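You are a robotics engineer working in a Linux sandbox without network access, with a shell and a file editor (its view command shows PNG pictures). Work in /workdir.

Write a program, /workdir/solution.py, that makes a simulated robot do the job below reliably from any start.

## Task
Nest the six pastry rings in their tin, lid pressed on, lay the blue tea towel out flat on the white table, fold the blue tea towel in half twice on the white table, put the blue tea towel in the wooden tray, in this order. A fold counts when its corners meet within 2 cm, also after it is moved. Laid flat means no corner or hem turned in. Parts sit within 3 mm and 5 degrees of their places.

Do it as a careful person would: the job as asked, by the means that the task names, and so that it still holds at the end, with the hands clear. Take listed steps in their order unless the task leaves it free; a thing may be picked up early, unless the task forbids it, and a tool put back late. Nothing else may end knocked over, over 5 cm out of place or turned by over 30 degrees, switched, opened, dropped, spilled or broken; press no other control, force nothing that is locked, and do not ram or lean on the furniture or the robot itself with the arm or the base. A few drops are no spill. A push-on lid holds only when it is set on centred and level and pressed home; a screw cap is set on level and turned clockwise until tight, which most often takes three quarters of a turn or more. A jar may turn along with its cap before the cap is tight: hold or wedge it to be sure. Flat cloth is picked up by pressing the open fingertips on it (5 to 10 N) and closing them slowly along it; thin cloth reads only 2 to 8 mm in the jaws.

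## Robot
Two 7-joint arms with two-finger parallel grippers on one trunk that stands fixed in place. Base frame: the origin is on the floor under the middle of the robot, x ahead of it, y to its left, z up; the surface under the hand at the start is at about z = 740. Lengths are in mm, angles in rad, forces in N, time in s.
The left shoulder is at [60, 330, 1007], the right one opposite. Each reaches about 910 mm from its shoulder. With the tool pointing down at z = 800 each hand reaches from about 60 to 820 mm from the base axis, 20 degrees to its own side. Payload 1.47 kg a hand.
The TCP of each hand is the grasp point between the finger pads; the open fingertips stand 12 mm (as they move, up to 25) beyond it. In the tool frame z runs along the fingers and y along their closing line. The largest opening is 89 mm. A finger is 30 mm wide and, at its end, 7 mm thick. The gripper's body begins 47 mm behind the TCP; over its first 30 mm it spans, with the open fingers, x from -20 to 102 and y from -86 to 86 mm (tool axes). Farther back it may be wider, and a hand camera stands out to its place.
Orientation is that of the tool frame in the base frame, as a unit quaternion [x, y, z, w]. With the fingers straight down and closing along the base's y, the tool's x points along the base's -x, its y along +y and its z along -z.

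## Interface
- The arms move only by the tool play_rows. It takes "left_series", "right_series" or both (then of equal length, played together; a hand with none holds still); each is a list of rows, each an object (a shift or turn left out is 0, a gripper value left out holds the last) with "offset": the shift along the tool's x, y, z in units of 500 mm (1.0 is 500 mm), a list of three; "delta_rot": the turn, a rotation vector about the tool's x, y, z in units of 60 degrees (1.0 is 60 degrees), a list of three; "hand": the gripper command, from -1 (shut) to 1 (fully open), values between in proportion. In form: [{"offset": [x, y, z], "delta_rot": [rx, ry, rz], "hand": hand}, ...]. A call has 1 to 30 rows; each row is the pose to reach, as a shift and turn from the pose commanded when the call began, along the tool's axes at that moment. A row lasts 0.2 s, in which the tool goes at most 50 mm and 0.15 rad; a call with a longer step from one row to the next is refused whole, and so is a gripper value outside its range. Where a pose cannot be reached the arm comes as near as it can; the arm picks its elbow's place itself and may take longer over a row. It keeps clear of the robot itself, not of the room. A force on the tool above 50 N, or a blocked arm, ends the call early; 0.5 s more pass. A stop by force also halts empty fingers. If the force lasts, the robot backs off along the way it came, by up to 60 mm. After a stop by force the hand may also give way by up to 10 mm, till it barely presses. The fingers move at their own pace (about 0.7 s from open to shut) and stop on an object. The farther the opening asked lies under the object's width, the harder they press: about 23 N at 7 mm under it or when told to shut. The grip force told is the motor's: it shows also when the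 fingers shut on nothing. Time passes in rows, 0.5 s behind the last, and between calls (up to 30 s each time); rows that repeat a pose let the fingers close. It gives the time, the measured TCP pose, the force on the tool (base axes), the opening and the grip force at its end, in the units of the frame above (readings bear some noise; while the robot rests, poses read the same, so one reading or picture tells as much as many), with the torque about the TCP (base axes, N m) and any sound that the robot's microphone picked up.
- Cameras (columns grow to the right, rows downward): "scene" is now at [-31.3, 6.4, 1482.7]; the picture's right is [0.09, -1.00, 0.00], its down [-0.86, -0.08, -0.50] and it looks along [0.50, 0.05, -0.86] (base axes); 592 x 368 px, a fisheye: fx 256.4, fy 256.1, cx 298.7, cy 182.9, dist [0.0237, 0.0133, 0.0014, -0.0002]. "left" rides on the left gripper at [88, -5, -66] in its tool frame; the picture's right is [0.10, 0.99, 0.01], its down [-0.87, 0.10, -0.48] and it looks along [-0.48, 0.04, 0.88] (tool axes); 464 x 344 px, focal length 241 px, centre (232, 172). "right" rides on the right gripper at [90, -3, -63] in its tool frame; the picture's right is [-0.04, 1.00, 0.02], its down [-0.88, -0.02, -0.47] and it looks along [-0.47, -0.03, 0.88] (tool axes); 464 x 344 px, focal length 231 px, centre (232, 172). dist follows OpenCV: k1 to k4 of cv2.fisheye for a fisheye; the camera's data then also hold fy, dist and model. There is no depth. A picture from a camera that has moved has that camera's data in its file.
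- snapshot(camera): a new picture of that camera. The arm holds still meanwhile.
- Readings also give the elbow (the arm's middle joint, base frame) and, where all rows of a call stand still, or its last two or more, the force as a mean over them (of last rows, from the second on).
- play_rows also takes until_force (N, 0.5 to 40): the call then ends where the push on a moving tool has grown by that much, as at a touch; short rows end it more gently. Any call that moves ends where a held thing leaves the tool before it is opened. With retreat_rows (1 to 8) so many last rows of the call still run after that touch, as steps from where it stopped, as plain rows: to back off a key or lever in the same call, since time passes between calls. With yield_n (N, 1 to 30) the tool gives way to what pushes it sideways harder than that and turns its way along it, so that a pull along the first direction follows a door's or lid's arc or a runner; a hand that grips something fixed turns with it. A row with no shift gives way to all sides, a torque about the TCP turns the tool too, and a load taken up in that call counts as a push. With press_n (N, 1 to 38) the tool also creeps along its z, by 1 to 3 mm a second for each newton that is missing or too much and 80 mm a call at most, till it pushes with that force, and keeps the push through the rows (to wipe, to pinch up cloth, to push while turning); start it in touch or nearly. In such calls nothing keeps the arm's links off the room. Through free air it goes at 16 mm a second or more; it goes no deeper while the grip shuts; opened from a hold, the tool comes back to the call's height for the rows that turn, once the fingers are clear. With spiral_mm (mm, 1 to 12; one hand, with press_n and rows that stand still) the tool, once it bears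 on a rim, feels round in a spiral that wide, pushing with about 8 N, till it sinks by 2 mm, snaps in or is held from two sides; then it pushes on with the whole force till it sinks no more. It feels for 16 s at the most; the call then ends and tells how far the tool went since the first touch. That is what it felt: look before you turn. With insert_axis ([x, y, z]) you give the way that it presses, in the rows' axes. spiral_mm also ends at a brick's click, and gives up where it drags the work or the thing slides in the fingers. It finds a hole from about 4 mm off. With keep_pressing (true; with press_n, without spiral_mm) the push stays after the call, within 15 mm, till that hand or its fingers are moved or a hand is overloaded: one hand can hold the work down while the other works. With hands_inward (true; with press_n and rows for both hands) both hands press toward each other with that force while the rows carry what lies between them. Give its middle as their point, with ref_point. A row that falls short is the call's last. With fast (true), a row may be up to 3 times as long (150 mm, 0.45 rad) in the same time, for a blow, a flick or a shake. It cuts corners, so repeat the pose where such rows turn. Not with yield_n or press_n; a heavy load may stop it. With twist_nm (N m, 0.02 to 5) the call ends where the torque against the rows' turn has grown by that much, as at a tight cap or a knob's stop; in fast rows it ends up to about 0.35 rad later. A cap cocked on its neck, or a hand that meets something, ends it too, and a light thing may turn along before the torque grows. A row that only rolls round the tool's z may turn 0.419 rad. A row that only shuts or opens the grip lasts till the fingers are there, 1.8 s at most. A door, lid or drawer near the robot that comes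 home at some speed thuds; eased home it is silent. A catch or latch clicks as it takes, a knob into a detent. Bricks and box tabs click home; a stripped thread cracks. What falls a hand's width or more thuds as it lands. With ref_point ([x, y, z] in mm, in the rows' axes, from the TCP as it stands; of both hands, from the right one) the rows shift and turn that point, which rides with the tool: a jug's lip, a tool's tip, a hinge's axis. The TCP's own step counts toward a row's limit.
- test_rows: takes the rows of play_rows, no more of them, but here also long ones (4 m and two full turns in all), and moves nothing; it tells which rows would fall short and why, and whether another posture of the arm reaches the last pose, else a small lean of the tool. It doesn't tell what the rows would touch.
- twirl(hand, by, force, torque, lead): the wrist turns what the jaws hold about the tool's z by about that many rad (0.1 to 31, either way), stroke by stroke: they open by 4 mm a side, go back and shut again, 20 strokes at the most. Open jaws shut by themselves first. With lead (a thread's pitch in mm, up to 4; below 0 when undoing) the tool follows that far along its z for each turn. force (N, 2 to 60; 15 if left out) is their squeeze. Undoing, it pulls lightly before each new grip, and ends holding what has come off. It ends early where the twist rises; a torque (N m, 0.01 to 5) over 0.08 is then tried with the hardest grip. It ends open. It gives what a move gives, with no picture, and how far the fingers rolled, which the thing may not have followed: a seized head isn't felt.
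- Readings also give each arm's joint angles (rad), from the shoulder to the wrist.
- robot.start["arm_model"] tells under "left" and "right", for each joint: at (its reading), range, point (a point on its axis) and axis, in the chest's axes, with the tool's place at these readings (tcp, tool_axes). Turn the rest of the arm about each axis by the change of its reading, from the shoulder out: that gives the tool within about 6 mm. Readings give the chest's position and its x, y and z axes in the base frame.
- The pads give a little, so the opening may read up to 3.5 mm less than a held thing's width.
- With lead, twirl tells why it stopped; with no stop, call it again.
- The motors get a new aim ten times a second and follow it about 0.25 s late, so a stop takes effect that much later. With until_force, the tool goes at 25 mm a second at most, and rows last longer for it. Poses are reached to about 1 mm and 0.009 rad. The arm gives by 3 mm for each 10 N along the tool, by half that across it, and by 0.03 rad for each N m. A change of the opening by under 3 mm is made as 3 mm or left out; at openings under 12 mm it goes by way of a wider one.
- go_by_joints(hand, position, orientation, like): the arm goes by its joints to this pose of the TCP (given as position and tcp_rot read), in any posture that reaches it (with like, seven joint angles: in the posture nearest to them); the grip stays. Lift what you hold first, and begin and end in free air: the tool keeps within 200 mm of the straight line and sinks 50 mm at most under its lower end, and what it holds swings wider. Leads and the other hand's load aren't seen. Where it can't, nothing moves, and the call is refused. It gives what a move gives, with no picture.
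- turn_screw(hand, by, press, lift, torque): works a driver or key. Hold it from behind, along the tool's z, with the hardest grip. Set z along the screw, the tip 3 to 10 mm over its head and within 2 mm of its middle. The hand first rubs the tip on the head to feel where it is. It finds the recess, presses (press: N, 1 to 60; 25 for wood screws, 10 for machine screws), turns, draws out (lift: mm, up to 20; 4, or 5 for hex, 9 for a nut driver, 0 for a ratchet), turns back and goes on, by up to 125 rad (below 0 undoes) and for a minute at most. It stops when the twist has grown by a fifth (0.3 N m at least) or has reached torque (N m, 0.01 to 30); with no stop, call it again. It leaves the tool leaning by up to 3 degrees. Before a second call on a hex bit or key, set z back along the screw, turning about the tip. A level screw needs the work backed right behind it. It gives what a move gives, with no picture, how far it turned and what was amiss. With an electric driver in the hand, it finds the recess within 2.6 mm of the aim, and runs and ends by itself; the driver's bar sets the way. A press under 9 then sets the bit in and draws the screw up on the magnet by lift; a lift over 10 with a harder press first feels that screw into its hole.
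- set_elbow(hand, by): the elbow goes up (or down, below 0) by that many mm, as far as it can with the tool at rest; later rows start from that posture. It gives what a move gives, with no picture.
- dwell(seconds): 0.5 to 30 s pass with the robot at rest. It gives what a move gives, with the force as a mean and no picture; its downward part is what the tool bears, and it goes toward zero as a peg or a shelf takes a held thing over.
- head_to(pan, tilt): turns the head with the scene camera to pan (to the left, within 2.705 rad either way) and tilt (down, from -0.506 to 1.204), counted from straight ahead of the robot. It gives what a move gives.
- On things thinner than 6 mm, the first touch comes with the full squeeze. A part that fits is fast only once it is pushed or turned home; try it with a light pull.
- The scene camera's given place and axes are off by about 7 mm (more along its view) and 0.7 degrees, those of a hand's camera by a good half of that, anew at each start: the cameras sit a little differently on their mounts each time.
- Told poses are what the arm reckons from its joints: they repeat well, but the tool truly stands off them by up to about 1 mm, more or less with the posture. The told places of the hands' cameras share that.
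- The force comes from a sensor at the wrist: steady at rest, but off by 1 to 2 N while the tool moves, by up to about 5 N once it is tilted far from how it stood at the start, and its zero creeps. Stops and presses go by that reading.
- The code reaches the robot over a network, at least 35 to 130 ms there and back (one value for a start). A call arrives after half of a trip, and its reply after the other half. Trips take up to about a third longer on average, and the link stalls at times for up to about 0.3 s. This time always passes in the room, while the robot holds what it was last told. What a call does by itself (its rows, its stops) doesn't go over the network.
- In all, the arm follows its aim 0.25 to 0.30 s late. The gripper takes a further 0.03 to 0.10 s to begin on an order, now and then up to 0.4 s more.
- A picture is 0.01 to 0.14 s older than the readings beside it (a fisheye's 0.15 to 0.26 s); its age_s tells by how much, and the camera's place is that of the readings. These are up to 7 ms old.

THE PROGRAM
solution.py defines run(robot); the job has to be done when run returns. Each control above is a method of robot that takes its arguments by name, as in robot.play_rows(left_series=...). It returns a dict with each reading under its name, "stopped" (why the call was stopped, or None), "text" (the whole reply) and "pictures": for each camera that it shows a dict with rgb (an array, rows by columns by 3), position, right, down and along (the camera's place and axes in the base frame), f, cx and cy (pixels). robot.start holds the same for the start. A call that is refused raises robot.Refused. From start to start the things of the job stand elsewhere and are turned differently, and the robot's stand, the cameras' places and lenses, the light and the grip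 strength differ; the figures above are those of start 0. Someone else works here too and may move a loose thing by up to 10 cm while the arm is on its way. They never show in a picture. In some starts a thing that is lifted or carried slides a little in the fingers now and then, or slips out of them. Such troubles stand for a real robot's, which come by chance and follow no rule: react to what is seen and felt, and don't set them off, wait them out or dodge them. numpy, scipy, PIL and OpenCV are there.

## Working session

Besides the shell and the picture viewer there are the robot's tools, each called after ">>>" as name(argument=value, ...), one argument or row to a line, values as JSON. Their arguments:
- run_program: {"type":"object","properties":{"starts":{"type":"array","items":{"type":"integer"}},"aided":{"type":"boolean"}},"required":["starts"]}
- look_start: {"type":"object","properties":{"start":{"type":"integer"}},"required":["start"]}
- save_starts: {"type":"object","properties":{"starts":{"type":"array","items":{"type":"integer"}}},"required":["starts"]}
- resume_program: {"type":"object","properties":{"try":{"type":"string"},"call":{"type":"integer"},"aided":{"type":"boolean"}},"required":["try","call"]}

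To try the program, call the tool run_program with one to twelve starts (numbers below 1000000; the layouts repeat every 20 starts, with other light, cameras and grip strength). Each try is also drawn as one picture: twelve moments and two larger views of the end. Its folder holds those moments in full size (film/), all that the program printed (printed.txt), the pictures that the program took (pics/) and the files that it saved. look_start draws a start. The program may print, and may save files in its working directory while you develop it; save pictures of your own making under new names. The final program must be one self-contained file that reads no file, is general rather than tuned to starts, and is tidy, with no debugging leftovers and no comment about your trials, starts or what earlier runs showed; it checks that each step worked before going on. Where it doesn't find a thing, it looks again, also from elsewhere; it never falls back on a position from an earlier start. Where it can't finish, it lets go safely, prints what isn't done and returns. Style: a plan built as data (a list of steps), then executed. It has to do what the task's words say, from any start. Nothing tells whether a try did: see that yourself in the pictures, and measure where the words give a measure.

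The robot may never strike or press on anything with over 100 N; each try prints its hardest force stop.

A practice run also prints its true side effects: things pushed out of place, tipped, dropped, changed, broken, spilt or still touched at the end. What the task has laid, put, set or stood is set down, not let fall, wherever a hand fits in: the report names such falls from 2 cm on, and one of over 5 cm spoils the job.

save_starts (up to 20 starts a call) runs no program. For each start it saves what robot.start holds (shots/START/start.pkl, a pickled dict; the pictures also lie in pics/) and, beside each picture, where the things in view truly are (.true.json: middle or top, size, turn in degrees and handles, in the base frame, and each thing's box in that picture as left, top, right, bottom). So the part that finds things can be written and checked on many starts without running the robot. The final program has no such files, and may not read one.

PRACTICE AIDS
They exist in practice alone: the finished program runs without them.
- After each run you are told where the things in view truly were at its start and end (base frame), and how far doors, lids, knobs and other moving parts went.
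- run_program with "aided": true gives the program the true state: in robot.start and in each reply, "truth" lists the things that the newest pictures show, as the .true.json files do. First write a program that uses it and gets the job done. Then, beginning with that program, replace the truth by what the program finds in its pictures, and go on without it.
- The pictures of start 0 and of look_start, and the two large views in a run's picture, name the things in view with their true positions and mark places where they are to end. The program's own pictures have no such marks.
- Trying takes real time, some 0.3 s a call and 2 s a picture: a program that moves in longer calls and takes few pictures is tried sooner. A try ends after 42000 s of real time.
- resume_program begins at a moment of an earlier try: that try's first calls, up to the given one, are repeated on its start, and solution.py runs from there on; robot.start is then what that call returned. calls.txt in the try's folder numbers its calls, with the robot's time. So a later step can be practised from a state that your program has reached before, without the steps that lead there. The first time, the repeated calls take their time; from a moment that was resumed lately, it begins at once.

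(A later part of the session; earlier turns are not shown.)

```bash
cd /workdir && cat src/00_head.py src/10_geometry.py src/35_arms.py src/50_bench.py
```

```text
"""Nest six pastry rings in their tin, close it, then spread, fold and put away a tea towel.

Lengths are in mm, angles in rad and forces in N; places are in the robot's base frame.
"""
from contextlib import suppress
from dataclasses import dataclass
from functools import cached_property, partial
from typing import Callable, Optional

import cv2
import numpy as np
from scipy import ndimage, optimize, signal
from scipy.spatial.distance import cdist
from scipy.spatial.transform import Rotation

HANDS = ("left", "right")
SIDE = {"left": 1, "right": -1}
OTHER = {"left": "right", "right": "left"}
SHOULDER = {hand: np.array([60.0, 330.0 * SIDE[hand]]) for hand in HANDS}
EASY_REACH = 630.0  # from the shoulder, seen from above, with the tool pointing down
FULL_REACH = 690.0
LEAST_REACH = 215.0
SHOULDER_Z = 1007.0
ARM_LENGTH = 636.0  # from the shoulder to the wrist's bend, a little short of straight
WRIST_CRANK = 76.0
WRIST_LENGTH = 247.0
WRIST_RANGE = 2.85
EASY_POSTURE = [-0.4, -0.8, -0.1, 2.4, -0.1, 1.6, -2.1]  # of a parked arm, far from its joints' ends
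OPEN = 89.0
FINGER_WIDTH = 30.0
FINGER_THICKNESS = 7.0
ROUGH_TABLE_Z = 740.0

RING_NAMES = ("largest", "large", "medium", "small", "very small", "smallest")
RING_RADII = (29.5, 25.7, 21.9, 18.1, 14.3, 10.5)
RING_HEIGHT = 30.0
WALL = 1.8
TIN_RADIUS = 34.1
TIN_HEIGHT = 37.0
TIN_FLOOR = 4.0
LID_RADIUS = 37.0
LID_HEIGHT = 9.0
LID_SEAT = 30.0  # the height of the lid's lower edge on the closed tin
KNOB_RADIUS = 11.0
KNOB_TOP = 28.0
TRAY_SIZE = (300.0, 230.0)
TRAY_HEIGHT = 30.0
TRAY_FLOOR = 6.0
TRAY_WALL = 8.0
TOWEL_LENGTH = 470.0
TOWEL_WIDTH = 330.0
TOWEL_ROWS = 12  # of blue squares, each with a pale stripe on one side
STRIPE = 0.3  # the stripe's share of a row


class Stuck(Exception):
    """A step cannot be finished."""


# ---------------------------------------------------------------- geometry


def unit(vector):
    return np.asarray(vector, float) / (np.linalg.norm(vector) + 1e-12)


def distance(a, b):
    return float(np.linalg.norm(np.subtract(a, b)))


def heading(angle):
    return np.stack([np.cos(angle), np.sin(angle)], axis=-1)


def bearing(vector):
    return float(np.arctan2(vector[1], vector[0]))


def wrap(angle, period=2 * np.pi):
    return (angle + period / 2) % period - period / 2


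def at(xy, z):
    """Points of the plane, raised to the height z."""
    xy = np.asarray(xy, float)[..., :2]
    return np.concatenate([xy, np.broadcast_to(z, xy.shape[:-1])[..., None]], axis=-1)


def turn(vector):
    return Rotation.from_rotvec(vector).as_matrix()


def turn_vector(matrix):
    return Rotation.from_matrix(matrix).as_rotvec()


def pose(xy, z, yaw, lean=(0.0, 0.0)):
    """A tool pose: fingers down, the camera behind them looking toward yaw, then swung by lean."""
    return np.array([xy[0], xy[1], z, yaw, lean[0], lean[1]], float)


def tool_axes(tool):
    return turn([tool[5], -tool[4], 0]) @ turn([0, 0, tool[3]]) @ np.diag([-1.0, 1.0, -1.0])


def shifted(tool, xy=(0.0, 0.0), z=0.0):
    return tool + pose(xy, z, 0.0)


def fingertip(opening):
    """How far the fingertips stand beyond the TCP: they swing on links of 55 mm."""
    return float(np.sqrt(55.0 ** 2 - (opening / 2 - 9.0) ** 2) - 30.0)


class Grid:
    """A patch of a level plane as an array: rows run along x, columns along y."""

    def __init__(self, low, high, cell):
        self.low = np.asarray(low, float)[:2]
        self.cell = cell
        self.shape = tuple(np.round((np.asarray(high)[:2] - self.low) / cell).astype(int) + 1)
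        self.xy = self.place(np.moveaxis(np.indices(self.shape), 0, -1))

    @classmethod
    def around(cls, centre, half, cell):
        centre = np.asarray(centre, float)[:2]
        return cls(centre - half, centre + half, cell)

    def place(self, index):
        return self.low + np.asarray(index) * self.cell

    def index(self, xy):
        return (np.asarray(xy)[..., :2] - self.low) / self.cell

    def sample(self, values, xy):
        index = np.moveaxis(np.atleast_2d(self.index(xy)), -1, 0)
        return ndimage.map_coordinates(values.astype(np.float32), index, order=1)


# ---------------------------------------------------------------- what the arms can do

# A hand as balls in tool axes (x, y, z, radius): fingers, body, camera and wrist.
HAND_BALLS = np.array([(0, 0, 10, 24), (0, 0, -20, 34), (0, 42, -70, 36), (0, -42, -70, 36),
                       (0, 0, -115, 52), (0, 0, -170, 50), (0, 0, -240, 62),
                       (95, 0, -76, 32), (62, 0, -115, 22)], float)


def clearance(tool, other):
    """The gap between two hands."""
    first, second = (hand[:3] + HAND_BALLS[:, :3] @ tool_axes(hand).T for hand in (tool, other))
    apart = np.linalg.norm(first[:, None] - second, axis=-1)
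    return float((apart - HAND_BALLS[:, 3] - HAND_BALLS[:, 3:]).min())


def arm_slack(hand, tool):
    """How much farther the arm could stretch."""
    fingers = tool_axes(tool)[:, 2]
    wrist = tool[:3] - WRIST_LENGTH * fingers - at(SHOULDER[hand], SHOULDER_Z)
    crank = unit(np.cross(fingers, [-wrist[1], wrist[0], 0]))
    return ARM_LENGTH - float(np.linalg.norm(wrist - WRIST_CRANK * crank))


def tips_at(xy, z, yaw, lean=(0.0, 0.0), opening=0.0):
    """The pose that puts the middle between the fingertips at a place."""
    tool = pose(xy, z, yaw, lean)
    tool[:3] -= fingertip(opening) * tool_axes(tool)[:, 2]
    return tool


def reaching(hand, xy, z, yaw, lean=(0.0, 0.0)):
    """Like tips_at, with the fingers leaning outward as far as it takes to get there."""
    outward = unit(np.subtract(xy[:2], SHOULDER[hand]))
    tools = [tips_at(xy, z, yaw, lean + extra * outward) for extra in np.arange(0, 1.3, 0.025)]
    return max(tools, key=lambda tool: min(arm_slack(hand, tool), 0.0))


def within_wrist(hand, xy, yaw):
    """The nearest yaw that the wrist can take at this place."""
    middle = bearing(np.subtract(xy[:2], SHOULDER[hand])) + SIDE[hand] * np.pi
    return float(np.clip(yaw, middle - WRIST_RANGE, middle + WRIST_RANGE))


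def yaw_choices(hand, xy, yaw, period=np.pi):
    """The yaws that are the same to the jaws and that the wrist can take."""
    yaws = yaw + period * np.arange(-round(12 / period), round(12 / period) + 1)
    return [choice for choice in yaws if within_wrist(hand, xy, choice) == choice]


# ---------------------------------------------------------------- getting to know the table

SWEEPS = ((90, 240), (170, 350), (20, 290))  # depths behind the front edge at which the hands look
CLEAR = 115.0  # a TCP this far over the table passes over everything on it


class Bench:
    """The table and where things stand on it."""

    def __init__(self, robot):
        self.rig = Rig(robot)
        self.z = ROUGH_TABLE_Z
        self.grid = Grid((150, -750), (1050, 750), 5.0)
        self.cloth = np.zeros(self.grid.shape, bool)
        self.table = self.tray = self.tin = None
        self.parts = []

    def travel(self, goals, **options):
        """Go to these poses over the things on the table."""
        ways = {}
        for hand, goal in goals.items():
            ways[hand] = np.array([self.rig.aim[hand], goal, goal])
            ways[hand][:2, 2] = np.maximum(ways[hand][:2, 2], self.z + CLEAR)
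        if not self.rig.move(ways, **options):
            raise Stuck("an arm did not get to its place")

    def park(self, *hands):
        goals = {hand: pose((250, 480 * SIDE[hand]), 1080, SIDE[hand] * np.pi / 2) for hand in hands}
        if any(distance(self.rig.aim[hand][:3], goals[hand][:3]) > 20 for hand in hands):
            self.travel(goals, opening=OPEN)
            for hand in hands:
                self.rig.relax(hand)

    def sweep(self, depths):
        """Pictures from both hands as they pass along the table."""
        views = {hand: [] for hand in HANDS}
        for depth, way in zip(depths, (1, -1)):
            for middle in (155, 5, -145)[::way]:
                self.rig.move({hand: reaching(hand, self.table.place((depth, middle + 175 * SIDE[hand])),
                                              self.z + 175, SIDE[hand] * np.pi / 2) for hand in HANDS}, hold=1)
                for hand in HANDS:
                    views[hand].append(self.rig.look(hand))
        return views

    def calibrate(self):
        """Find how the hand cameras sit, from their own fingers against the table."""
        fits = {hand: [] for hand in HANDS}
        for depth, middle in ((90, 155), (90, 5), (180, 80), (240, -60)):
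            self.travel({hand: pose(self.table.place((depth, middle + 175 * SIDE[hand])), self.z + 200,
                                    SIDE[hand] * np.pi / 2) for hand in HANDS}, opening=OPEN)
            for hand in HANDS:
                view = self.rig.look(hand)
                fits[hand].append(fit_mount(view, self.rig.position(hand), self.rig.axes(hand), self.rig.opening(hand)))
                self.rig.mount[hand] = max(fits[hand], key=lambda fit: fit[1])[0]
            if all(max(share for _, share in fits[hand]) > 0.9 for hand in HANDS):
                break

    def note(self, views):
        """Take stock of the parts and of the cloths in a sweep's pictures."""
        parts, votes = [], np.zeros(self.grid.shape)
        for view in views["left"] + views["right"]:
            below = view.position[:2] + 110 * unit(view.axes[2, :2])
            parts += spot_parts(view, Grid.around(below, 230, 1.0), self.z)
            red, blue = view.tints()
            dyed, seen = view.sample(at(self.grid.xy, self.z + 20), np.maximum(blue, 0) - red)
            votes += np.where(dyed > 0.22, 1.0, -1.0) * seen
        self.parts = [part for part in distinct(parts) if self.table.local(part.centre)[0] > -20]
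        self.cloth = ndimage.binary_opening(ndimage.binary_closing(votes > 0, iterations=3), iterations=2)
        self.cloth &= self.table.local(self.grid.xy)[..., 0] > 30

    def off_tray(self, xy):
        return (np.abs(self.tray.local(xy)) - np.divide(TRAY_SIZE, 2)).max(axis=-1)

    def room(self, xy, without=None):
        """How far places lie from the cloths, the tray and the parts."""
        xy = np.asarray(xy)
        gaps = [self.grid.sample(ndimage.distance_transform_edt(~self.cloth) * self.grid.cell, xy), self.off_tray(xy)]
        gaps += [np.linalg.norm(xy - part.centre, axis=-1) - part.radius for part in self.parts if part is not without]
        return np.min(gaps, axis=0)

    def bare_spot(self, near):
        """A free place on the table that both hands reach."""
        xy = self.grid.xy.reshape(-1, 2)
        stretch = np.max([np.linalg.norm(xy - SHOULDER[hand], axis=1) for hand in HANDS], axis=0)
        room = np.minimum(self.room(xy), self.table.local(xy)[:, 0] - 10)
        effort = 0.05 * np.linalg.norm(xy - near, axis=1) + np.maximum(stretch - EASY_REACH + 20, 0)
        return xy[np.argmax(np.minimum(room, 70) - effort)]

    def touch_table(self):
        rig, spot = self.rig, self.bare_spot(self.table.place((150, 0)))
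        self.park("right")
        self.travel({"left": tips_at(spot, self.z + 30, np.pi / 2)}, opening=0)
        for rise, step in ((0, 2.5), (4, 1.0)):
            rig.shift(["left"], z=rise)
            if rig.go("left", tips_at(spot, self.z - 25, np.pi / 2), step=step, until_force=3):
                raise Stuck("the table was not felt")
        felt = rig.position("left")[2] - fingertip(0)
        if abs(felt - self.z) > 18:
            raise Stuck("something lay where the table was to be felt")
        self.z = felt

    def find_tray(self):
        """Find the tray, roughly from the head and then closely from the right hand; gives the close picture."""
        guesses = [Frame(self.table.place((depth, side)), self.table.yaw + yaw) for depth in range(140, 540, 20)
                   for side in range(-800, 200, 20) for yaw in np.arange(-0.3, 1.9, 0.15)]
        self.park(*HANDS)
        return self.look_at_tray(find_tray(self.rig.look("scene"), self.z, guesses)[0])

    def look_at_tray(self, expected):
        stand = expected.place((0, 70))
        yaw = within_wrist("right", stand, expected.yaw - np.pi / 2)
        self.travel({"right": reaching("right", stand, self.z + 230, yaw)}, hold=1, opening=OPEN)
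        view = self.rig.look("right")
        guesses = [Frame(origin, expected.yaw) for origin in Grid.around(expected.origin, 25, 25).xy.reshape(-1, 2)]
        tray, score = find_tray(view, self.z, guesses)
        if score < 0.4:
            raise Stuck("the tray was not found")
        self.tray = tray
        return view

    def explore(self):
        self.rig.call("head_to", pan=0.0, tilt=0.9)
        self.park(*HANDS)
        self.table = find_front_edge([self.rig.look("scene")], self.z)
        self.find_tray()
        self.calibrate()
        views = self.sweep(SWEEPS[0])
        self.rig.white = {hand: np.median([table_white(view) for view in views[hand]], axis=0) for hand in HANDS}
        self.note(views)
        self.touch_table()
        self.table = find_front_edge(views["left"] + views["right"], self.z)
        self.note(views)
```

```bash
cd /workdir && cat dev/y_base.py dev/lim.py dev/y6.py dev/z30.py dev/z31.py dev/mk.sh dev/mkx.sh; cat src/34_cloth.py
```

```text
import inspect as _insp, traceback
def _fmt(x):
    if isinstance(x,Part): return 'Part(%s r%.0f %.2f)'%(r1(x.centre),x.radius,x.score)
    if isinstance(x,Tip): return 'Tip(%s to%.0f a%.2f)'%(r1(x.place),np.degrees(bearing(x.inward)),x.angle)
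    if isinstance(x,Sheet): return 'Sheet(%s blunt%s sides%s flaw%.1f)'%(x.corners.astype(int).tolist(),x.blunt.round().astype(int).tolist(),np.linalg.norm(x.corners-np.roll(x.corners,-1,0),axis=1).astype(int).tolist(),x.flaw)
    if isinstance(x,Frame): return 'Frame(%s %.1f)'%(r1(x.origin),np.degrees(x.yaw))
    if isinstance(x,np.ndarray): return str(r1(x)) if x.size<13 else 'array%s'%(x.shape,)
    if isinstance(x,(float,np.floating)): return '%.2f'%x
    if isinstance(x,(tuple,list)): return '('+', '.join(map(_fmt,x[:12]))+')'
    if isinstance(x,dict): return '{'+', '.join(k+':'+_fmt(v) for k,v in x.items())+'}'
    if isinstance(x,(View,Grid)) or hasattr(x,'rig'): return '.'
    return str(x)[:300]
def traced(f,name,after=None):
    def w(*a,**k):
        old=STATE['tag']; STATE['tag']=name
        try: r=f(*a,**k)
        finally: STATE['tag']=old
        log('<',name,_fmt(a),'->',_fmt(r),after(*a) if after else ''); return r
    return w
def trace(cls,*names,after=None):
    for n in names:
        if cls is None: globals()[n]=traced(globals()[n],n,after)
        else: setattr(cls,n,traced(getattr(cls,n),n,after))
def tintruth(*a):
    if 'ring tin' not in TRUTH: return ''
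    c=np.array(TRUTH['ring tin']['centre'])
    return 'TRUE tin %s '%c[:2]+' '.join('%s%s/%s'%(k[:7],(np.array(t['centre'])-c).astype(int),t.get('tilt')) for k,t in TRUTH.items() if ('pastry' in k or 'lid' in k) and distance(t['centre'][:2],c[:2])<45)
trace(Bench,'touch_table','find_tray','note','calibrate',after=lambda b,*a:_fmt((b.z,b.table,b.tray,b.parts)))
trace(None,'find_toppled'); trace(TinWork,'inspect','pick','stand_up','land','set_down','centre_ring','lower_into_tin')
trace(TinWork,'measure_nested','fetch',after=lambda t,*a:_fmt((t.tin,t.hollow))+tintruth())
trace(None,'trace_nested')
def _tw(*a):
    t=TRUTH.get('blue tea towel'); return 'TOWEL %s open %s'%(np.array(t['own_corners']).astype(int).tolist(),t['lies_open']) if t else ''
trace(TowelWork,*[n for n in vars(TowelWork) if n.startswith(('take_','open_','lay_','fold','put_','check','hang','square','sheet','slide','lying','untw','draw_'))],after=_tw)
trace(None,'fit_sheet',after=_tw)
trace(Hands,'stretch','gather','scoop','clasp','press',after=lambda h,*a:_fmt([h.rig.opening(k) for k in HANDS]))
def save_state(b):
    log('STATE',STATE['calls'],repr(dict(z=float(b.z),table=(b.table.origin.tolist(),float(b.table.yaw)),tray=(b.tray.origin.tolist(),float(b.tray.yaw)),tin=b.tin.centre.tolist(),mount={h:m.tolist() for h,m in b.rig.mount.items()},white={h:m.tolist() for h,m in b.rig.white.items()})))
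def load_state(b,s):
    b.z=s['z']; b.table=Frame(np.array(s['table'][0]),s['table'][1]); b.tray=Frame(np.array(s['tray'][0]),s['tray'][1]); b.tin=Part(np.array(s['tin']),TIN_RADIUS,1); b.rig.mount={h:np.array(m) for h,m in s['mount'].items()}; b.rig.white={h:np.array(m) for h,m in s['white'].items()}
LIMIT_MIN=55
# full plan with logging and a wall-clock limit
T0=time.time(); LIMIT=LIMIT_MIN*60
_succ=succeeds; _mk=make_plan; B=[]
class TimeUp(Exception): pass
def make_plan(b): B.append(b); return _mk(b)
def succeeds(step,action):
    b=B[0]
    if action is step.work:
        if time.time()-T0>LIMIT and 'flat' in step.name: raise TimeUp
        if 'flat' in step.name and len(B)==1: B.append(0); save_state(b)
        log('STEP',step.name,'call',STATE['calls'],'min %.0f'%((time.time()-T0)/60))
    try:
        if action: action()
    except Stuck as e:
        log('STUCK',e); print(step.name+':',str(e)[-70:]); return False
    return True
def _after(name,cams):
    f=getattr(TowelWork,name)
    def w(self,*a):
        r=f(self,*a)
        for c in cams: snap(self.rig,c,'after_'+name)
        towel(name); return r
    setattr(TowelWork,name,w)
_after('hang',('scene',)); _after('lay_flat',HANDS)
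_run=run
def run(robot):
    try: _run(robot)
    except TimeUp: print('time up')
SLANT=0.6
def gaps(c): return 'gaps '+' '.join('%d'%(distance(c[i],c[j])) for i in range(4) for j in range(i))+' top %d open %s'%(TRUTH['blue tea towel']['top_z']-Z,TRUTH['blue tea towel']['lies_open'])
def exp(b,w):
    global Z; Z=b.z
    rig,hands,lane=b.rig,w.hands,w.lane
    def tr(): t=TRUTH['wooden tray']; print('tray',lane.local(t['centre']).round(),t['yaw'],'found',lane.local(b.tray.origin).round(),round(np.degrees(b.tray.yaw)))
    print(gaps(rep('before')))
    carry=Hands.carry
    def c2(self,goals,step=30.0,**o):
        carry(self,goals,step,**o)
        if len(self.holding)==2 and step in (20,10) or (o.get('opening') is not None and np.ndim(o['opening'])==0 and o['opening']==70): print(gaps(rep('c',('scene',))))
    Hands.carry=c2
    w.put_away(); tr()
    try: w.check_put_away()
    except Stuck as e: print(e)
    print(gaps(rep('put',('right',))))
    w.return_tray(); print(gaps(rep('back',('right',)))); tr(); print('home',lane.local(w.tray_home.origin).round(),round(np.degrees(w.tray_home.yaw)))
def run(robot):
    rig=begin(robot)
    def st(t): print(t,*[(h[0],rig.measured(h).round(2).tolist(),np.round(rig.now[h+'_joint angles'],1).tolist()) for h in ('right',)],rig.now['right_elbow'],rig.now['stopped'])
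    P=lambda x,z:{'left':pose((x+20,107),z,np.pi/2-0.07),'right':pose((x,-162),z,-np.pi/2-0.07)}
    rig.move({'left':pose((350,300),1000,np.pi/2),'right':pose((385,-160),1000,-np.pi/2)})
    rig.move(P(385,930))
    rig.call('go_by_joints',hand='right',position=rig.now['right_position'],orientation=rig.now['right_tcp_rot'],like=[-0.6,-0.6,0.9,2.6,0.9,1.1,-1.8]); rig.follow('right',0); st('a')
    rig.move(together(P(310,900),P(310,800))); st('b')
    rig.move(together(P(310,800),P(252,800),P(252,800)),step=10,press_n=4.5); st('c'); print(rig.now['text'][-900:])
    rig.shift(HANDS,z=40); st('d')
#!/bin/bash
# usage: mk.sh experiment.py  -> solution.py = src + helpers + experiment
cd /workdir; cat src/*.py dev/x_base.py "$@" > solution.py; python3 -m py_compile solution.py
#!/bin/bash
# mkx.sh "rundirs" experiment.py... : solution that loads the matching state and calls exp(b,w)
cd /workdir
S=$(for d in $1; do grep -h '^STATE' $d/log.txt | tail -1 | cut -d' ' -f3-; done | paste -sd,)
cat > dev/yr.py <<F
def run(robot):
    begin(robot); b=Bench(robot); w=TowelWork(b); snap(b.rig,'scene','first'); t=TRUTH['linen tray']['top']
    load_state(b,min([$S],key=lambda s:distance(s['tray'][0],t[:2]))); save_state(b)
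    global rep
    def rep(tag,cams=('scene',)):
        vs=[snap(b.rig,cam,tag.replace(' ','')) for cam in cams]; c=np.array(TRUTH['blue tea towel']['own_corners'],float); c=np.c_[w.lane.local(c),c[:,2]-b.z]
        print(tag,'#%d s%d'%(STATE['calls'],STATE['n']),' '.join('%d,%d,%d'%tuple(p) for p in c.round()),'/'.join('%.1f'%b.rig.opening(h) for h in HANDS if b.rig.opening(h)<20)); return c
    try: exp(b,w)
    except Stuck as e: log('STUCK',e); print('STUCK',e); rep('stuck')
F
shift
bash dev/mk.sh dev/y_base.py "$@" dev/yr.py
# ---------------------------------------------------------------- the towel in pictures


@dataclass
class Tip:
    """A place where the towel's outline comes to a point."""
    place: np.ndarray
    inward: np.ndarray
    angle: float

    @property
    def square(self):
        return abs(self.angle - np.pi / 2) < 0.4


@dataclass
class Sheet:
    """A four-sided outline: its corners, counter-clockwise from the near right one, how blunt they are, and its worst flaw."""
    corners: np.ndarray
    blunt: np.ndarray
    flaw: float

    @property
    def sides(self):
        return np.linalg.norm(self.corners - np.roll(self.corners, -1, axis=0), axis=1)

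    @property
    def frame(self):
        return Frame(self.corners.mean(axis=0), bearing([-1, 1, 1, -1] @ self.corners))

    def tip(self, index):
        corner = self.corners[index]
        return Tip(corner, unit(unit(self.corners[index - 1] - corner) + unit(self.corners[index - 3] - corner)), np.pi / 2)

    def measures(self, length, width, slack):
        """Whether it is a clean rectangle of this length ahead and this width across."""
        return self.flaw < slack + 5 and np.abs(self.sides - [length, width] * 2).max() < slack


def grown(mask, by, grid):
    return ndimage.distance_transform_edt(~mask) * grid.cell <= by


def dye_map(views, points):
    """How blue these points look in the nearest pictures, and which of them any picture shows."""
    dye, seen = 0.0, 0.0
    for view in views:
        red, blue = view.tints()
        values, in_view = view.sample(points, (blue - red) * (blue > -0.12) * (view.rgb[..., 0] < 240))
        weight = in_view / np.linalg.norm(points - view.position, axis=-1) ** 8
        dye, seen = dye + values * weight, seen + weight
    return dye / (seen + 1e-60), seen > 0


def blue_squares(dye, grid):
    """The largest group of the towel's squares."""
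    squares = dye > max(0.3, 0.55 * np.percentile(dye, 99.8))
    squares = ndimage.binary_opening(squares, iterations=int(np.ceil(1.4 / grid.cell)))
    return squares & largest_patch(grown(squares, 15, grid))


def towel_mask(views, grid, z, table):
    """The cells of the table that the towel covers: its blue squares and the pale stripes beside them."""
    dye, seen = dye_map(views, at(grid.xy, z))
    seen &= table.local(grid.xy)[..., 0] > 0
    squares = blue_squares(dye * seen, grid)
    if squares.sum() * grid.cell ** 2 < 600:
        raise Stuck("the towel is not in sight")
    near = grown(squares, 16, grid) & seen
    around = grown(near, 25, grid) & ~near & seen
    total, weight = (cv2.GaussianBlur(around * layer, (0, 0), 12 / grid.cell) for layer in (dye.clip(-0.04, 0.16), 1.0))
    mask = near & (dye > 0.075 + total / (weight + 1e-4))
    return largest_patch(ndimage.binary_fill_holes(~grown(~grown(mask, 14, grid), 14, grid)))


def hanging_dye(view, top, sideways, grid):
    """How blue an upright plane looks; the grid runs sideways and down from a point."""
    return dye_map([view], top + grid.xy @ [at(sideways, 0), (0, 0, -1)])[0]


def outline(mask, grid):
    """Points along a patch's border, 2 mm apart."""
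    contours, _ = cv2.findContours(mask.astype(np.uint8), cv2.RETR_EXTERNAL, cv2.CHAIN_APPROX_NONE)
    points = ndimage.gaussian_filter1d(grid.place(max(contours, key=len)[:, 0, ::-1]), 1.5, axis=0, mode="wrap")
    points = np.vstack([points, points[:1]])
    run = np.r_[0, np.cumsum(np.linalg.norm(np.diff(points, axis=0), axis=1))]
    return np.stack([np.interp(np.arange(0, run[-1], 2.0), run, axis) for axis in points.T], axis=-1)


def tip_at(border, index):
    """The tip at a point of the border; where straight edges meet there, it is their crossing."""
    sides = [border[(index + way * np.arange(8, 36)) % len(border)] for way in (1, -1)]
    middles = [side.mean(axis=0) for side in sides]
    ways = [unit(np.linspace(-1, 1, len(side)) @ side) for side in sides]
    angle = float(np.arccos(np.clip(ways[0] @ ways[1], -1, 1)))
    runs = np.linalg.lstsq(np.transpose([ways[0], -ways[1]]), middles[1] - middles[0], rcond=None)[0]
    crossing = middles[0] + runs[0] * ways[0]
    if abs(angle - np.pi / 2) < 0.35 and distance(crossing, border[index]) < 13:
        return Tip(crossing, unit(ways[0] + ways[1]), angle)
    return Tip(border[index], unit(np.mean(middles, axis=0) - border[index]), angle)


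def find_tips(border):
    """The border's outward points."""
    chord = np.roll(border, -15, axis=0) - np.roll(border, 15, axis=0)
    out = border - np.roll(border, 15, axis=0)
    sense = np.sign(cv2.contourArea(border.astype(np.float32), oriented=True))
    bulge = sense * (out[:, 0] * chord[:, 1] - out[:, 1] * chord[:, 0]) / (np.linalg.norm(chord, axis=1) + 1e-9)
    peaks = (bulge > 10) & (bulge == ndimage.maximum_filter1d(bulge, 25, mode="wrap"))
    return [tip_at(border, index) for index in np.flatnonzero(peaks)]


def farthest_tip(border, direction):
    return tip_at(border, int(np.argmax(border @ direction)))


def corner_likeness(views, tip, z):
    """How well the outline and the squares at a tip match those of an open corner, up to 1."""
    grid = Grid.around(tip.place, 90, 1.5)
    dye, _ = dye_map(views, at(grid.xy, z))
    patch = Grid((-18, -18), (54, 54), 3.0).xy.reshape(-1, 2)
    patch = patch[patch.sum(axis=1) < 75]
    bands = [np.where((patch * TOWEL_ROWS / TOWEL_LENGTH + start) % 1 < STRIPE, 0.3, 1.0) * (patch > 0) for start in (0, STRIPE)]
    models = [first[:, 0] * second[:, 1] for first in bands for second in bands]
    places = Grid.around(tip.place, 12, 3.0).xy.reshape(-1, 1, 2)
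    seen = np.vstack([grid.sample(dye, Frame(places, bearing(tip.inward) - np.pi / 4 + swing).place(patch))
                      for swing in np.linspace(-0.5, 0.5, 9)])
    return float(np.nan_to_num(1 - cdist(models, seen, "correlation")).max())


def edge_middles(views, corners, z):
    """The middles of the flat towel's left and right edges, counted off on its rows of squares."""
    starts, ways = corners[[3, 0]], corners[[2, 1]] - corners[[3, 0]]
    run = (np.arange(20 * TOWEL_ROWS) + 0.5) / (20 * TOWEL_ROWS)
    dye, _ = dye_map(views, at(np.linspace(*(starts[:, None] + run[:, None] * ways[:, None]), 64), z))
    first_square = (1 - STRIPE) / 2 * np.sign(dye[:, 1:5].mean() - dye[:, -5:-1].mean())
    wave = np.exp(2j * np.pi * (TOWEL_ROWS * run - first_square)) * (np.abs(run - 0.5) < 2 / TOWEL_ROWS)
    ahead = np.angle([strip.mean(axis=0) @ wave for strip in (dye[2:10], dye[-10:-2])]) / (2 * np.pi * TOWEL_ROWS)
    return starts + (0.5 + ahead[:, None]) * ways


def fit_sheet(border, yaw):
    """The four straight sides that fit a border, as seen looking along this yaw."""
    turned = yaw + wrap(np.radians(cv2.minAreaRect(border.astype(np.float32))[2]) - yaw, np.pi / 2)
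    normals, offsets = [], []
    for outward in turned + np.pi / 2 * np.arange(-2, 2):
        side = Frame(np.zeros(2), outward)
        out, along = side.local(border).T
        fitted = chosen = (out > out.max() - 45) & (np.abs(along - along.mean()) < 0.44 * np.ptp(along))
        if chosen.sum() < 10:
            raise Stuck("the towel does not have four sides")
        for _ in range(4):
            slope, offset = np.polyfit(along[fitted], out[fitted], 1)
            off = np.abs(out - slope * along - offset)
            fitted = chosen & (off <= np.percentile(off[chosen], 75))
        normals.append(side.place((1.0, -slope)))
        offsets.append(offset)
    corners = np.array([np.linalg.solve([normals[i], normals[i - 3]], [offsets[i], offsets[i - 3]]) for i in range(4)])
    off = np.abs(border @ np.transpose(normals) - offsets).min(axis=1)
    blunt = np.linalg.norm(border - corners[:, None], axis=-1).min(axis=1)
    return Sheet(corners, blunt, float(max(off.max(), blunt.max())))
```

```bash
cd /workdir && cat dev/t37.py; python3 dev/t37.py runs/100_*; cat dev/t38.py; python3 dev/t38.py runs/100_*; cat dev/x_base.py
```

```text
import re,ast,os
exec(open('/workdir/dev/common.py').read())
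A=[]
for d in sys.argv[1:]:
    L=open(d+'/log.txt').read().split('\n'); S=[l for l in L if l.startswith('STATE')]
    if not S: continue
    s=ast.literal_eval(S[0].split(' ',2)[2]); tab=Frame(np.array(s['table'][0]),s['table'][1]); order=None
    f=lambda v:'(%d,%d|%d)'%tuple(np.round(v))
    for i,l in enumerate(L):
        m=re.search(r'TOWEL (\[\[.*\]\])',l)
        if m: c=np.array(ast.literal_eval(m.group(1)),float); c=np.c_[tab.local(c),c[:,2]-s['z']]
        if ' snap ' in l: sn=int(l.split()[2])
        if l.startswith('  #'): cn=l.split()[0]
        if l.startswith('< sheet (., 0)'):
            k=np.argsort(c[:,0]); near=k[:2][np.argsort(c[k[:2],1])]; far=k[2:][np.argsort(c[k[2:],1])]; order=[far[0],near[0],near[1],far[1]]  # bottom..top after two folds
            flat='skew %d z%s'%(distance(c[near[0],:2],c[far[1],:2])-distance(c[near[1],:2],c[far[0],:2]),c[order,2].astype(int).tolist())
        if l.startswith('< clasp'): cl=l.split(', ')[-1][:3]
        if l.startswith('< scoop'): sc=l.split('(')[-1][:3]
        if l.startswith('< fold (.)') or l.startswith('< slide_to_edge (., 1') or l.startswith('< slide_to_edge (.)'):
            q=c[order]; o='R%s L%s'%(f(q[1]-q[0]),f(q[2]-q[3]))
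            if 'fold' in l: first=o
            else: slid=o+cn
        if l.startswith('< fold_again'):
            q=c[order]-np.r_[c[order[0],:2],0]; print(d[5:8]+'_'+d[14:]+':%d'%(sn+2),cn,flat,'| f1',first,'| slid',slid,'| grips',cl,sc,'| f2',*[f(p) for p in q],'gap',int(cdist(q,q).max())); A.append(d[5:8]+'_'+d[14:]+':%d'%(sn+2))
open('/tmp/f2.txt','w').write(' '.join(A))
100_100:87 #329 skew -4 z[0, 0, 2, 0] | f1 R(-5,10|-2) L(2,8|2) | slid R(-5,11|-1) L(0,8|3)#301 | grips 3.2 2.3 | f2 (0,0|1) (14,-10|2) (1,-5|10) (4,-8|10) gap 17
100_101:87 #316 skew -2 z[1, 7, 9, 1] | f1 R(-3,1|5) L(-1,-4|10) | slid R(-26,31|-13) L(-4,-2|7)#290 | grips 2.7 3.2 | f2 (0,0|1) (10,-8|1) (-7,20|11) (-6,3|7) gap 34
100_103:126 #382 skew -7 z[0, 0, 4, 0] | f1 R(-3,6|0) L(0,8|3) | slid R(-1,6|-1) L(-2,8|2)#356 | grips 2.9 2.3 | f2 (0,0|1) (14,-12|3) (-1,-7|9) (2,-8|8) gap 18
100_105:82 #311 skew -4 z[1, 1, 6, 1] | f1 R(-3,8|0) L(1,3|9) | slid R(-2,8|-1) L(-3,4|4)#283 | grips 2.9 2.9 | f2 (0,0|1) (13,-5|4) (6,1|14) (5,2|7) gap 14
100_107:113 #413 skew -16 z[0, 5, 5, 10] | f1 R(-1,9|3) L(0,5|7) | slid R(-4,8|6) L(-8,9|12)#387 | grips 3.2 2.7 | f2 (0,0|2) (15,-7|1) (-2,1|16) (1,0|4) gap 23
100_108:84 #305 skew -6 z[1, 1, 1, 1] | f1 R(-3,7|0) L(-2,7|3) | slid R(-1,7|-1) L(-3,8|1)#279 | grips 2.3 2.3 | f2 (0,0|1) (11,-11|5) (4,-13|14) (8,-13|11) gap 18
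100_109:158 #648 skew -13 z[4, 5, 0, 6] | f1 R(3,0|17) L(-22,-12|3) | slid R(-9,-1|14) L(24,-3|5)#622 | grips 3.5 2.7 | f2 (0,0|6) (-132,98|1) (30,224|19) (-138,100|4) gap 226
100_110:84 #315 skew 6 z[0, 2, 0, 0] | f1 R(-1,-4|3) L(-1,-8|0) | slid R(-2,-4|2) L(0,-7|0)#289 | grips 3.1 2.1 | f2 (0,0|3) (1,-3|1) (-1,19|9) (-7,18|8) gap 23
100_112:125 #401 skew 8 z[1, 7, 10, 1] | f1 R(-2,-4|5) L(1,-5|8) | slid R(-4,-8|3) L(-5,-6|9)#375 | grips 3.2 2.1 | f2 (0,0|1) (9,-13|1) (10,-5|17) (10,-11|11) gap 19
100_113:89 #330 skew -11 z[0, 10, 11, 11] | f1 R(-2,14|7) L(5,4|17) | slid R(-4,16|7) L(-7,8|14)#304 | grips 2.7 2.7 | f2 (0,0|2) (16,-8|1) (-5,8|19) (-1,1|4) gap 31
100_115:138 #493 skew -11 z[0, 0, 0, 11] | f1 R(1,5|1) L(1,4|1) | slid R(0,5|3) L(-8,7|7)#467 | grips 2.9 3.1 | f2 (0,0|2) (6,-2|1) (1,-5|9) (14,7|5) gap 18
100_117:82 #288 skew -6 z[0, 0, 4, 0] | f1 R(-4,6|0) L(-2,8|4) | slid R(-1,7|-3) L(-2,10|1)#262 | grips 3.3 2.4 | f2 (0,0|0) (13,-10|5) (-3,0|13) (3,-2|12) gap 20
import re,ast,os
exec(open('/workdir/dev/common.py').read())
for d in sys.argv[1:]:
    L=open(d+'/log.txt').read().split('\n'); S=[l for l in L if l.startswith('STATE')]
    if not S: continue
    s=ast.literal_eval(S[0].split(' ',2)[2]); tab=Frame(np.array(s['table'][0]),s['table'][1]); out=[]
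    for l in L:
        if l.startswith('< lay_flat') or l.startswith('< fold (.)'):
            if out: print(d[5:8]+'_'+d[14:],' | '.join(out))
            out=[]; on='lay_flat' in l
        if ' snap ' in l: sn=int(l.split()[2])
        if l.startswith('< fit_sheet') and on:
            m=np.array(ast.literal_eval(re.search(r'Sheet\((\[\[.*?\]\])',l).group(1)),float); c=np.array(ast.literal_eval(re.search(r'TOWEL (\[\[.*\]\])',l).group(1)),float)
            z=c[:,2]-s['z']; k=cdist(m,c[:,:2]).argmin(1); c=c[k,:2]
            sk=lambda c:distance(c[0],c[2])-distance(c[1],c[3])
            out.append('s%d %d/%d near%d,%d z%s f%s'%(sn,sk(m),sk(c),*tab.local(c)[[0,3],0],','.join('%d'%v for v in z[k]),re.search(r'flaw(\d+)',l).group(1)))
        if l.startswith('STUCK') and out and on: out.append('STUCK'); on=False
    if out: print(d[5:8]+'_'+d[14:],' | '.join(out))
100_100 s67 -5/-7 near46,32 z0,0,0,2 f10 | s69 -7/-6 near25,9 z0,0,0,2 f9 | s71 -7/-4 near24,10 z0,0,0,2 f10 | s73 -5/-4 near24,10 z0,0,0,2 f10 | s75 -5/-4 near24,10 z0,0,0,2 f10
100_101 s61 10/19 near40,56 z11,1,1,8 f10 | s63 23/13 near17,35 z8,1,3,9 f10 | s65 16/1 near18,30 z7,1,1,8 f9 | s67 14/0 near18,31 z7,1,1,9 f8 | s69 11/-2 near20,32 z7,1,1,9 f9 | s71 10/-2 near20,32 z7,1,1,9 f8
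100_103 s106 -6/-7 near39,30 z0,0,0,6 f11 | s108 -5/-6 near18,7 z0,0,0,4 f9 | s110 -6/-7 near18,7 z0,0,0,4 f9 | s112 -6/-7 near18,7 z0,0,0,4 f9 | s114 -5/-7 near18,7 z0,0,0,4 f9
100_105 s62 -7/-7 near46,34 z1,1,1,8 f12 | s64 -5/-3 near25,12 z1,1,1,8 f11 | s66 -6/-4 near26,13 z1,1,1,6 f11 | s68 -5/-4 near26,13 z1,1,1,6 f12 | s70 -5/-4 near26,13 z1,1,1,6 f12
100_107 s79 3/18 near47,38 z9,0,4,9 f18 | s81 2/16 near25,15 z9,0,4,6 f16 | s83 4/15 near23,16 z7,0,1,6 f13 | s85 6/15 near23,16 z7,0,1,6 f13 | STUCK
100_107 s93 -3/-22 near33,36 z11,0,11,4 f13 | s95 -3/-21 near11,14 z9,0,11,5 f13 | s97 -1/-16 near11,17 z5,0,10,5 f13 | s99 -2/-16 near11,17 z5,0,10,5 f13 | s101 -2/-16 near11,17 z5,0,10,5 f13
100_108 s64 -10/-11 near42,31 z1,1,1,1 f12 | s66 -15/-15 near30,8 z1,1,1,1 f10 | s68 -1/-6 near28,13 z1,1,1,1 f11 | s70 -1/-6 near28,13 z1,1,1,1 f11 | s72 -1/-6 near28,13 z1,1,1,1 f11
100_109 s138 -12/-9 near41,72 z8,5,13,0 f20 | s140 -5/-13 near20,52 z8,9,9,0 f17 | s142 -4/-13 near18,53 z5,4,6,0 f16 | s144 -5/-13 near18,53 z5,4,6,0 f15 | s146 -4/-13 near18,53 z5,4,6,0 f15
100_110 s64 0/14 near28,44 z5,0,0,0 f9 | s66 4/12 near5,22 z3,0,0,0 f8 | s68 3/6 near11,26 z2,0,0,0 f6 | s70 5/6 near11,26 z2,0,0,0 f6 | s72 3/6 near11,26 z2,0,0,0 f6
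100_112 s105 7/10 near33,49 z10,1,1,13 f11 | s107 7/12 near10,27 z10,1,1,11 f10 | s109 9/8 near9,26 z7,1,1,10 f8 | s111 9/8 near9,26 z7,1,1,10 f9 | s113 8/8 near9,26 z7,1,1,10 f9
100_113 s69 0/-25 near38,35 z10,0,27,12 f13 | s71 0/-30 near18,13 z10,0,27,12 f14 | s73 0/-11 near16,15 z10,0,11,11 f13 | s75 0/-11 near16,15 z10,0,11,11 f13 | s77 0/-11 near16,15 z10,0,11,11 f13
100_115 s100 13/21 near38,41 z2,17,8,0 f16 | s102 10/19 near16,19 z2,18,9,0 f17 | s104 9/12 near16,18 z2,7,5,0 f15 | s106 7/12 near16,18 z2,7,5,0 f14 | STUCK
100_115 s114 6/-7 near57,30 z0,24,11,0 f14 | s116 -2/-19 near36,7 z0,0,11,0 f13 | s118 -2/-11 near36,9 z0,0,11,0 f14 | s120 0/-11 near36,9 z0,0,11,0 f14 | s122 -2/-11 near36,9 z0,0,11,0 f14
100_117 s60 -8/-18 near46,31 z0,0,0,5 f10 | s62 -10/-12 near25,10 z0,0,0,4 f9 | s64 -9/-8 near25,11 z0,0,0,5 f10 | s66 -9/-7 near25,12 z0,0,0,4 f10 | s68 -7/-6 near25,13 z0,0,0,4 f9 | s70 -7/-6 near25,13 z0,0,0,4 f9
# ---- experiment helpers (never in the final program)
import time, pickle
LOG=open('log.txt','w')
def log(*a): print(*a,file=LOG,flush=True)
def r1(a): return np.round(np.asarray(a,float),1).tolist()
TRUTH={}
_call=Rig.call
STATE=dict(n=0,calls=0,tag='')
def call(self,control,**kw):
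    t=time.time(); r=_call(self,control,**kw); STATE['calls']+=1
    for th in (r.get('truth') or []): TRUTH[th['name']]=th
    if control=='snapshot':
        STATE['n']+=1
        pickle.dump(dict(pic=r['pictures'][kw['camera']],truth=r.get('truth'),mount=self.mount.get(kw['camera']),white=self.white.get(kw['camera']),now={k:v for k,v in self.now.items() if k not in('pictures','truth')}),open('snap_%03d_%s_%s.pkl'%(STATE['n'],kw['camera'],STATE['tag']),'wb'))
        log('  #%d snap %d %s'%(STATE['calls'],STATE['n'],kw['camera']))
    elif 'left_position' in r:
        hs=[h for h in HANDS if h+'_series' in kw or kw.get('hand')==h]
        log('  #%d'%STATE['calls'],control[:4],len(kw.get(hs[0]+'_series',[])) if hs else '',{k:v for k,v in kw.items() if 'series' not in k and k not in('like','orientation')} or '','t=%.0f real %.1f'%(r['time'],time.time()-t),(r['stopped'] or '')[-110:-40],'REACH '+r['text'][max(0,r['text'].find('out of reach')-40):][:230] if 'out of reach' in r['text'] else '','HEARD '+r['text'].split('heard')[1][:20] if 'heard' in r['text'] else '',*[(h[0],r1(r[h+'_position']),r[h+'_contact_force'],r[h+'_gripper_width']) for h in hs])
    return r
Rig.call=call
def snap(g,cam,tag=''):
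    STATE['tag']=tag; v=g.look(cam); STATE['tag']=''; return v
def towel(tag=''):
    t=TRUTH['blue tea towel']; c=np.array(t['own_corners'])
    log('TOWEL',tag,c.astype(int).tolist(),'open',t['lies_open'],'top',t['top_z'],'sides',[int(distance(c[i],c[(i+1)%4])) for i in range(4)],{k:v for k,v in t.items() if k not in('name','centre','corners','own_corners','lies_open','top_z','box')})
    return c
def begin(robot):
    for th in (robot.start.get('truth') or []): TRUTH[th['name']]=th
    return Rig(robot)
_paths=Rig.paths
def paths(self,goals,step,hold=0):
    P=_paths(self,goals,step,hold); n=len(next(iter(P.values())))
    Q={h:P.get(h,[self.aim[h]]*n) for h in HANDS}
    c=min(clearance(a,b) for a,b in zip(Q['left'],Q['right'])); sl=min(arm_slack(h,t) for h in P for t in P[h])
    if c<25 or sl<-6: log('  ! clearance %.0f slack %.0f'%(c,sl))
    return P
Rig.paths=paths
```

```bash
cd /workdir && ls runs | cut -c1-3 | uniq -c | awk '$1>3' | tail -8 | paste -sd' '; python3 dev/t37.py runs/083_* runs/075_* 2>&1 | cut -c1-200; grep -n "gather({hand" -A1 src_bak075/72_towel.py src_bak083/72_towel.py; grep -n "held, end" src_bak075/72_towel.py src_bak083/72_towel.py
```

```text
      6 032       4 033       6 036       6 051       8 065       8 075       8 083      12 100
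083_64:92 #351 skew -5 z[8, 1, 1, 1] | f1 R(0,10|1) L(2,7|0) | slid R(-3,11|3) L(1,7|2)#324 | grips 2.3 2.3 | f2 (0,0|3) (15,-5|2) (3,-9|9) (3,-10|7) gap 15
083_66:127 #456 skew -10 z[8, 6, 1, 15] | f1 R(0,4|9) L(-1,6|7) | slid R(-11,3|16) L(-13,6|10)#429 | grips 2.7 2.7 | f2 (0,0|4) (11,-7|3) (-10,-2|7) (-7,-4|3) gap 21
083_69:87 #317 skew -8 z[3, 3, 3, 13] | f1 R(0,0|3) L(-1,2|8) | slid R(-3,2|6) L(-7,4|16)#290 | grips 2.8 2.4 | f2 (0,0|1) (9,-5|1) (-6,-7|9) (-7,-7|1) gap 17
083_70:86 #323 skew 2 z[0, 6, 0, 0] | f1 R(2,-2|6) L(-2,-6|1) | slid R(-2,-3|3) L(-2,-7|0)#296 | grips 2.4 2.4 | f2 (0,0|1) (5,-6|1) (-2,-10|4) (-2,-15|2) gap 15
083_70:138 #526 skew 28 z[0, 0, 0, 5] | f1 R(-16,-17|-6) L(1,-5|2) | slid R(-9,-17|-13) L(-2,-5|1)#499 | grips 2.9 2.4 | f2 (0,0|3) (-6,-20|3) (-28,-8|4) (-25,-18|1) gap 30
083_74:93 #376 skew -3 z[0, 0, 0, 13] | f1 R(0,-1|2) L(1,-2|2) | slid R(-1,-1|2) L(-2,-2|3)#347 | grips 3.2 2.7 | f2 (0,0|1) (6,-7|2) (-8,-5|2) (-5,-13|1) gap 14
083_76:82 #301 skew -2 z[0, 0, 0, 0] | f1 R(-1,6|0) L(1,4|0) | slid R(-2,7|0) L(1,4|2)#274 | grips 2.9 2.5 | f2 (0,0|1) (13,-8|3) (-3,-8|6) (-1,-9|5) gap 16
083_79:81 #289 skew 7 z[0, 8, 0, 0] | f1 R(2,-4|8) L(1,-9|1) | slid R(-1,-6|4) L(1,-10|1)#262 | grips 2.6 3.2 | f2 (0,0|2) (3,-8|1) (1,-11|9) (-4,-13|8) gap 14
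083_79:152 #548 skew -14 z[0, 15, 3, 7] | f1 R(2,10|11) L(0,5|14) | slid R(-2,11|19) L(-12,8|9)#521 | grips 2.9 2.6 | f2 (0,0|1) (13,-13|1) (-8,-10|10) (8,-4|1) gap 23
083_81:83 #299 skew -7 z[0, 4, 0, 0] | f1 R(2,6|3) L(0,4|0) | slid R(1,6|7) L(0,4|0)#271 | grips 2.9 2.4 | f2 (0,0|1) (10,-8|1) (-6,-6|7) (-5,-7|6) gap 16
083_81:167 #597 skew -3 z[10, 0, 0, 0] | f1 R(-2,7|1) L(-1,4|2) | slid R(-1,9|2) L(-2,4|1)#568 | grips 2.4 2.9 | f2 (0,0|2) (11,-5|4) (-15,3|6) (-14,0|6) gap 27
075_48:78 #282 skew -4 z[1, 1, 1, 1] | f1 R(-1,6|1) L(0,3|1) | slid R(-1,6|0) L(0,5|3)#259 | grips 2.9 2.4 | f2 (0,0|1) (10,-7|1) (2,-8|9) (3,-10|8) gap 12
075_52:87 #325 skew 7 z[0, 3, 0, 0] | f1 R(1,-7|3) L(-3,-5|1) | slid R(-1,-8|3) L(-3,-5|0)#302 | grips 2.9 2.5 | f2 (0,0|1) (2,-5|0) (5,-11|8) (6,-12|6) gap 13
075_55:120 #423 skew 4 z[0, 0, 1, 6] | f1 R(1,-6|0) L(-2,-6|2) | slid R(3,-9|2) L(-12,-6|10)#400 | grips 3.2 8.1 | f2 (0,0|1) (2,-4|0) (3,-1|6) (-1,-3|4) gap 6
075_61:105 #381 skew 5 z[13, 3, 12, 7] | f1 R(2,2|15) L(4,-4|14) | slid R(-9,0|16) L(-10,-4|15)#357 | grips 2.9 6.4 | f2 (0,0|5) (9,-12|1) (15,-4|19) (5,-13|3) gap 21
src_bak075/72_towel.py:281:        hands.gather({hand: (crease.place((0, SIDE[hand] * span / 2)), crease.yaw + SIDE[hand] * np.pi / 2, (0.0, 0.0))
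src_bak075/72_towel.py-282-                      for hand in HANDS}, 46)
--
src_bak083/72_towel.py:296:        hands.gather({hand: (crease.place((0, SIDE[hand] * span / 2)), crease.yaw + SIDE[hand] * np.pi / 2, (0.0, 0.0))
src_bak083/72_towel.py-297-                      for hand in HANDS}, 46)
src_bak075/72_towel.py:283:        held, end = partial(self.abreast, span=span - 3), drop + 75
src_bak083/72_towel.py:298:        held, end = partial(self.abreast, span=span - 3), drop + 75
```

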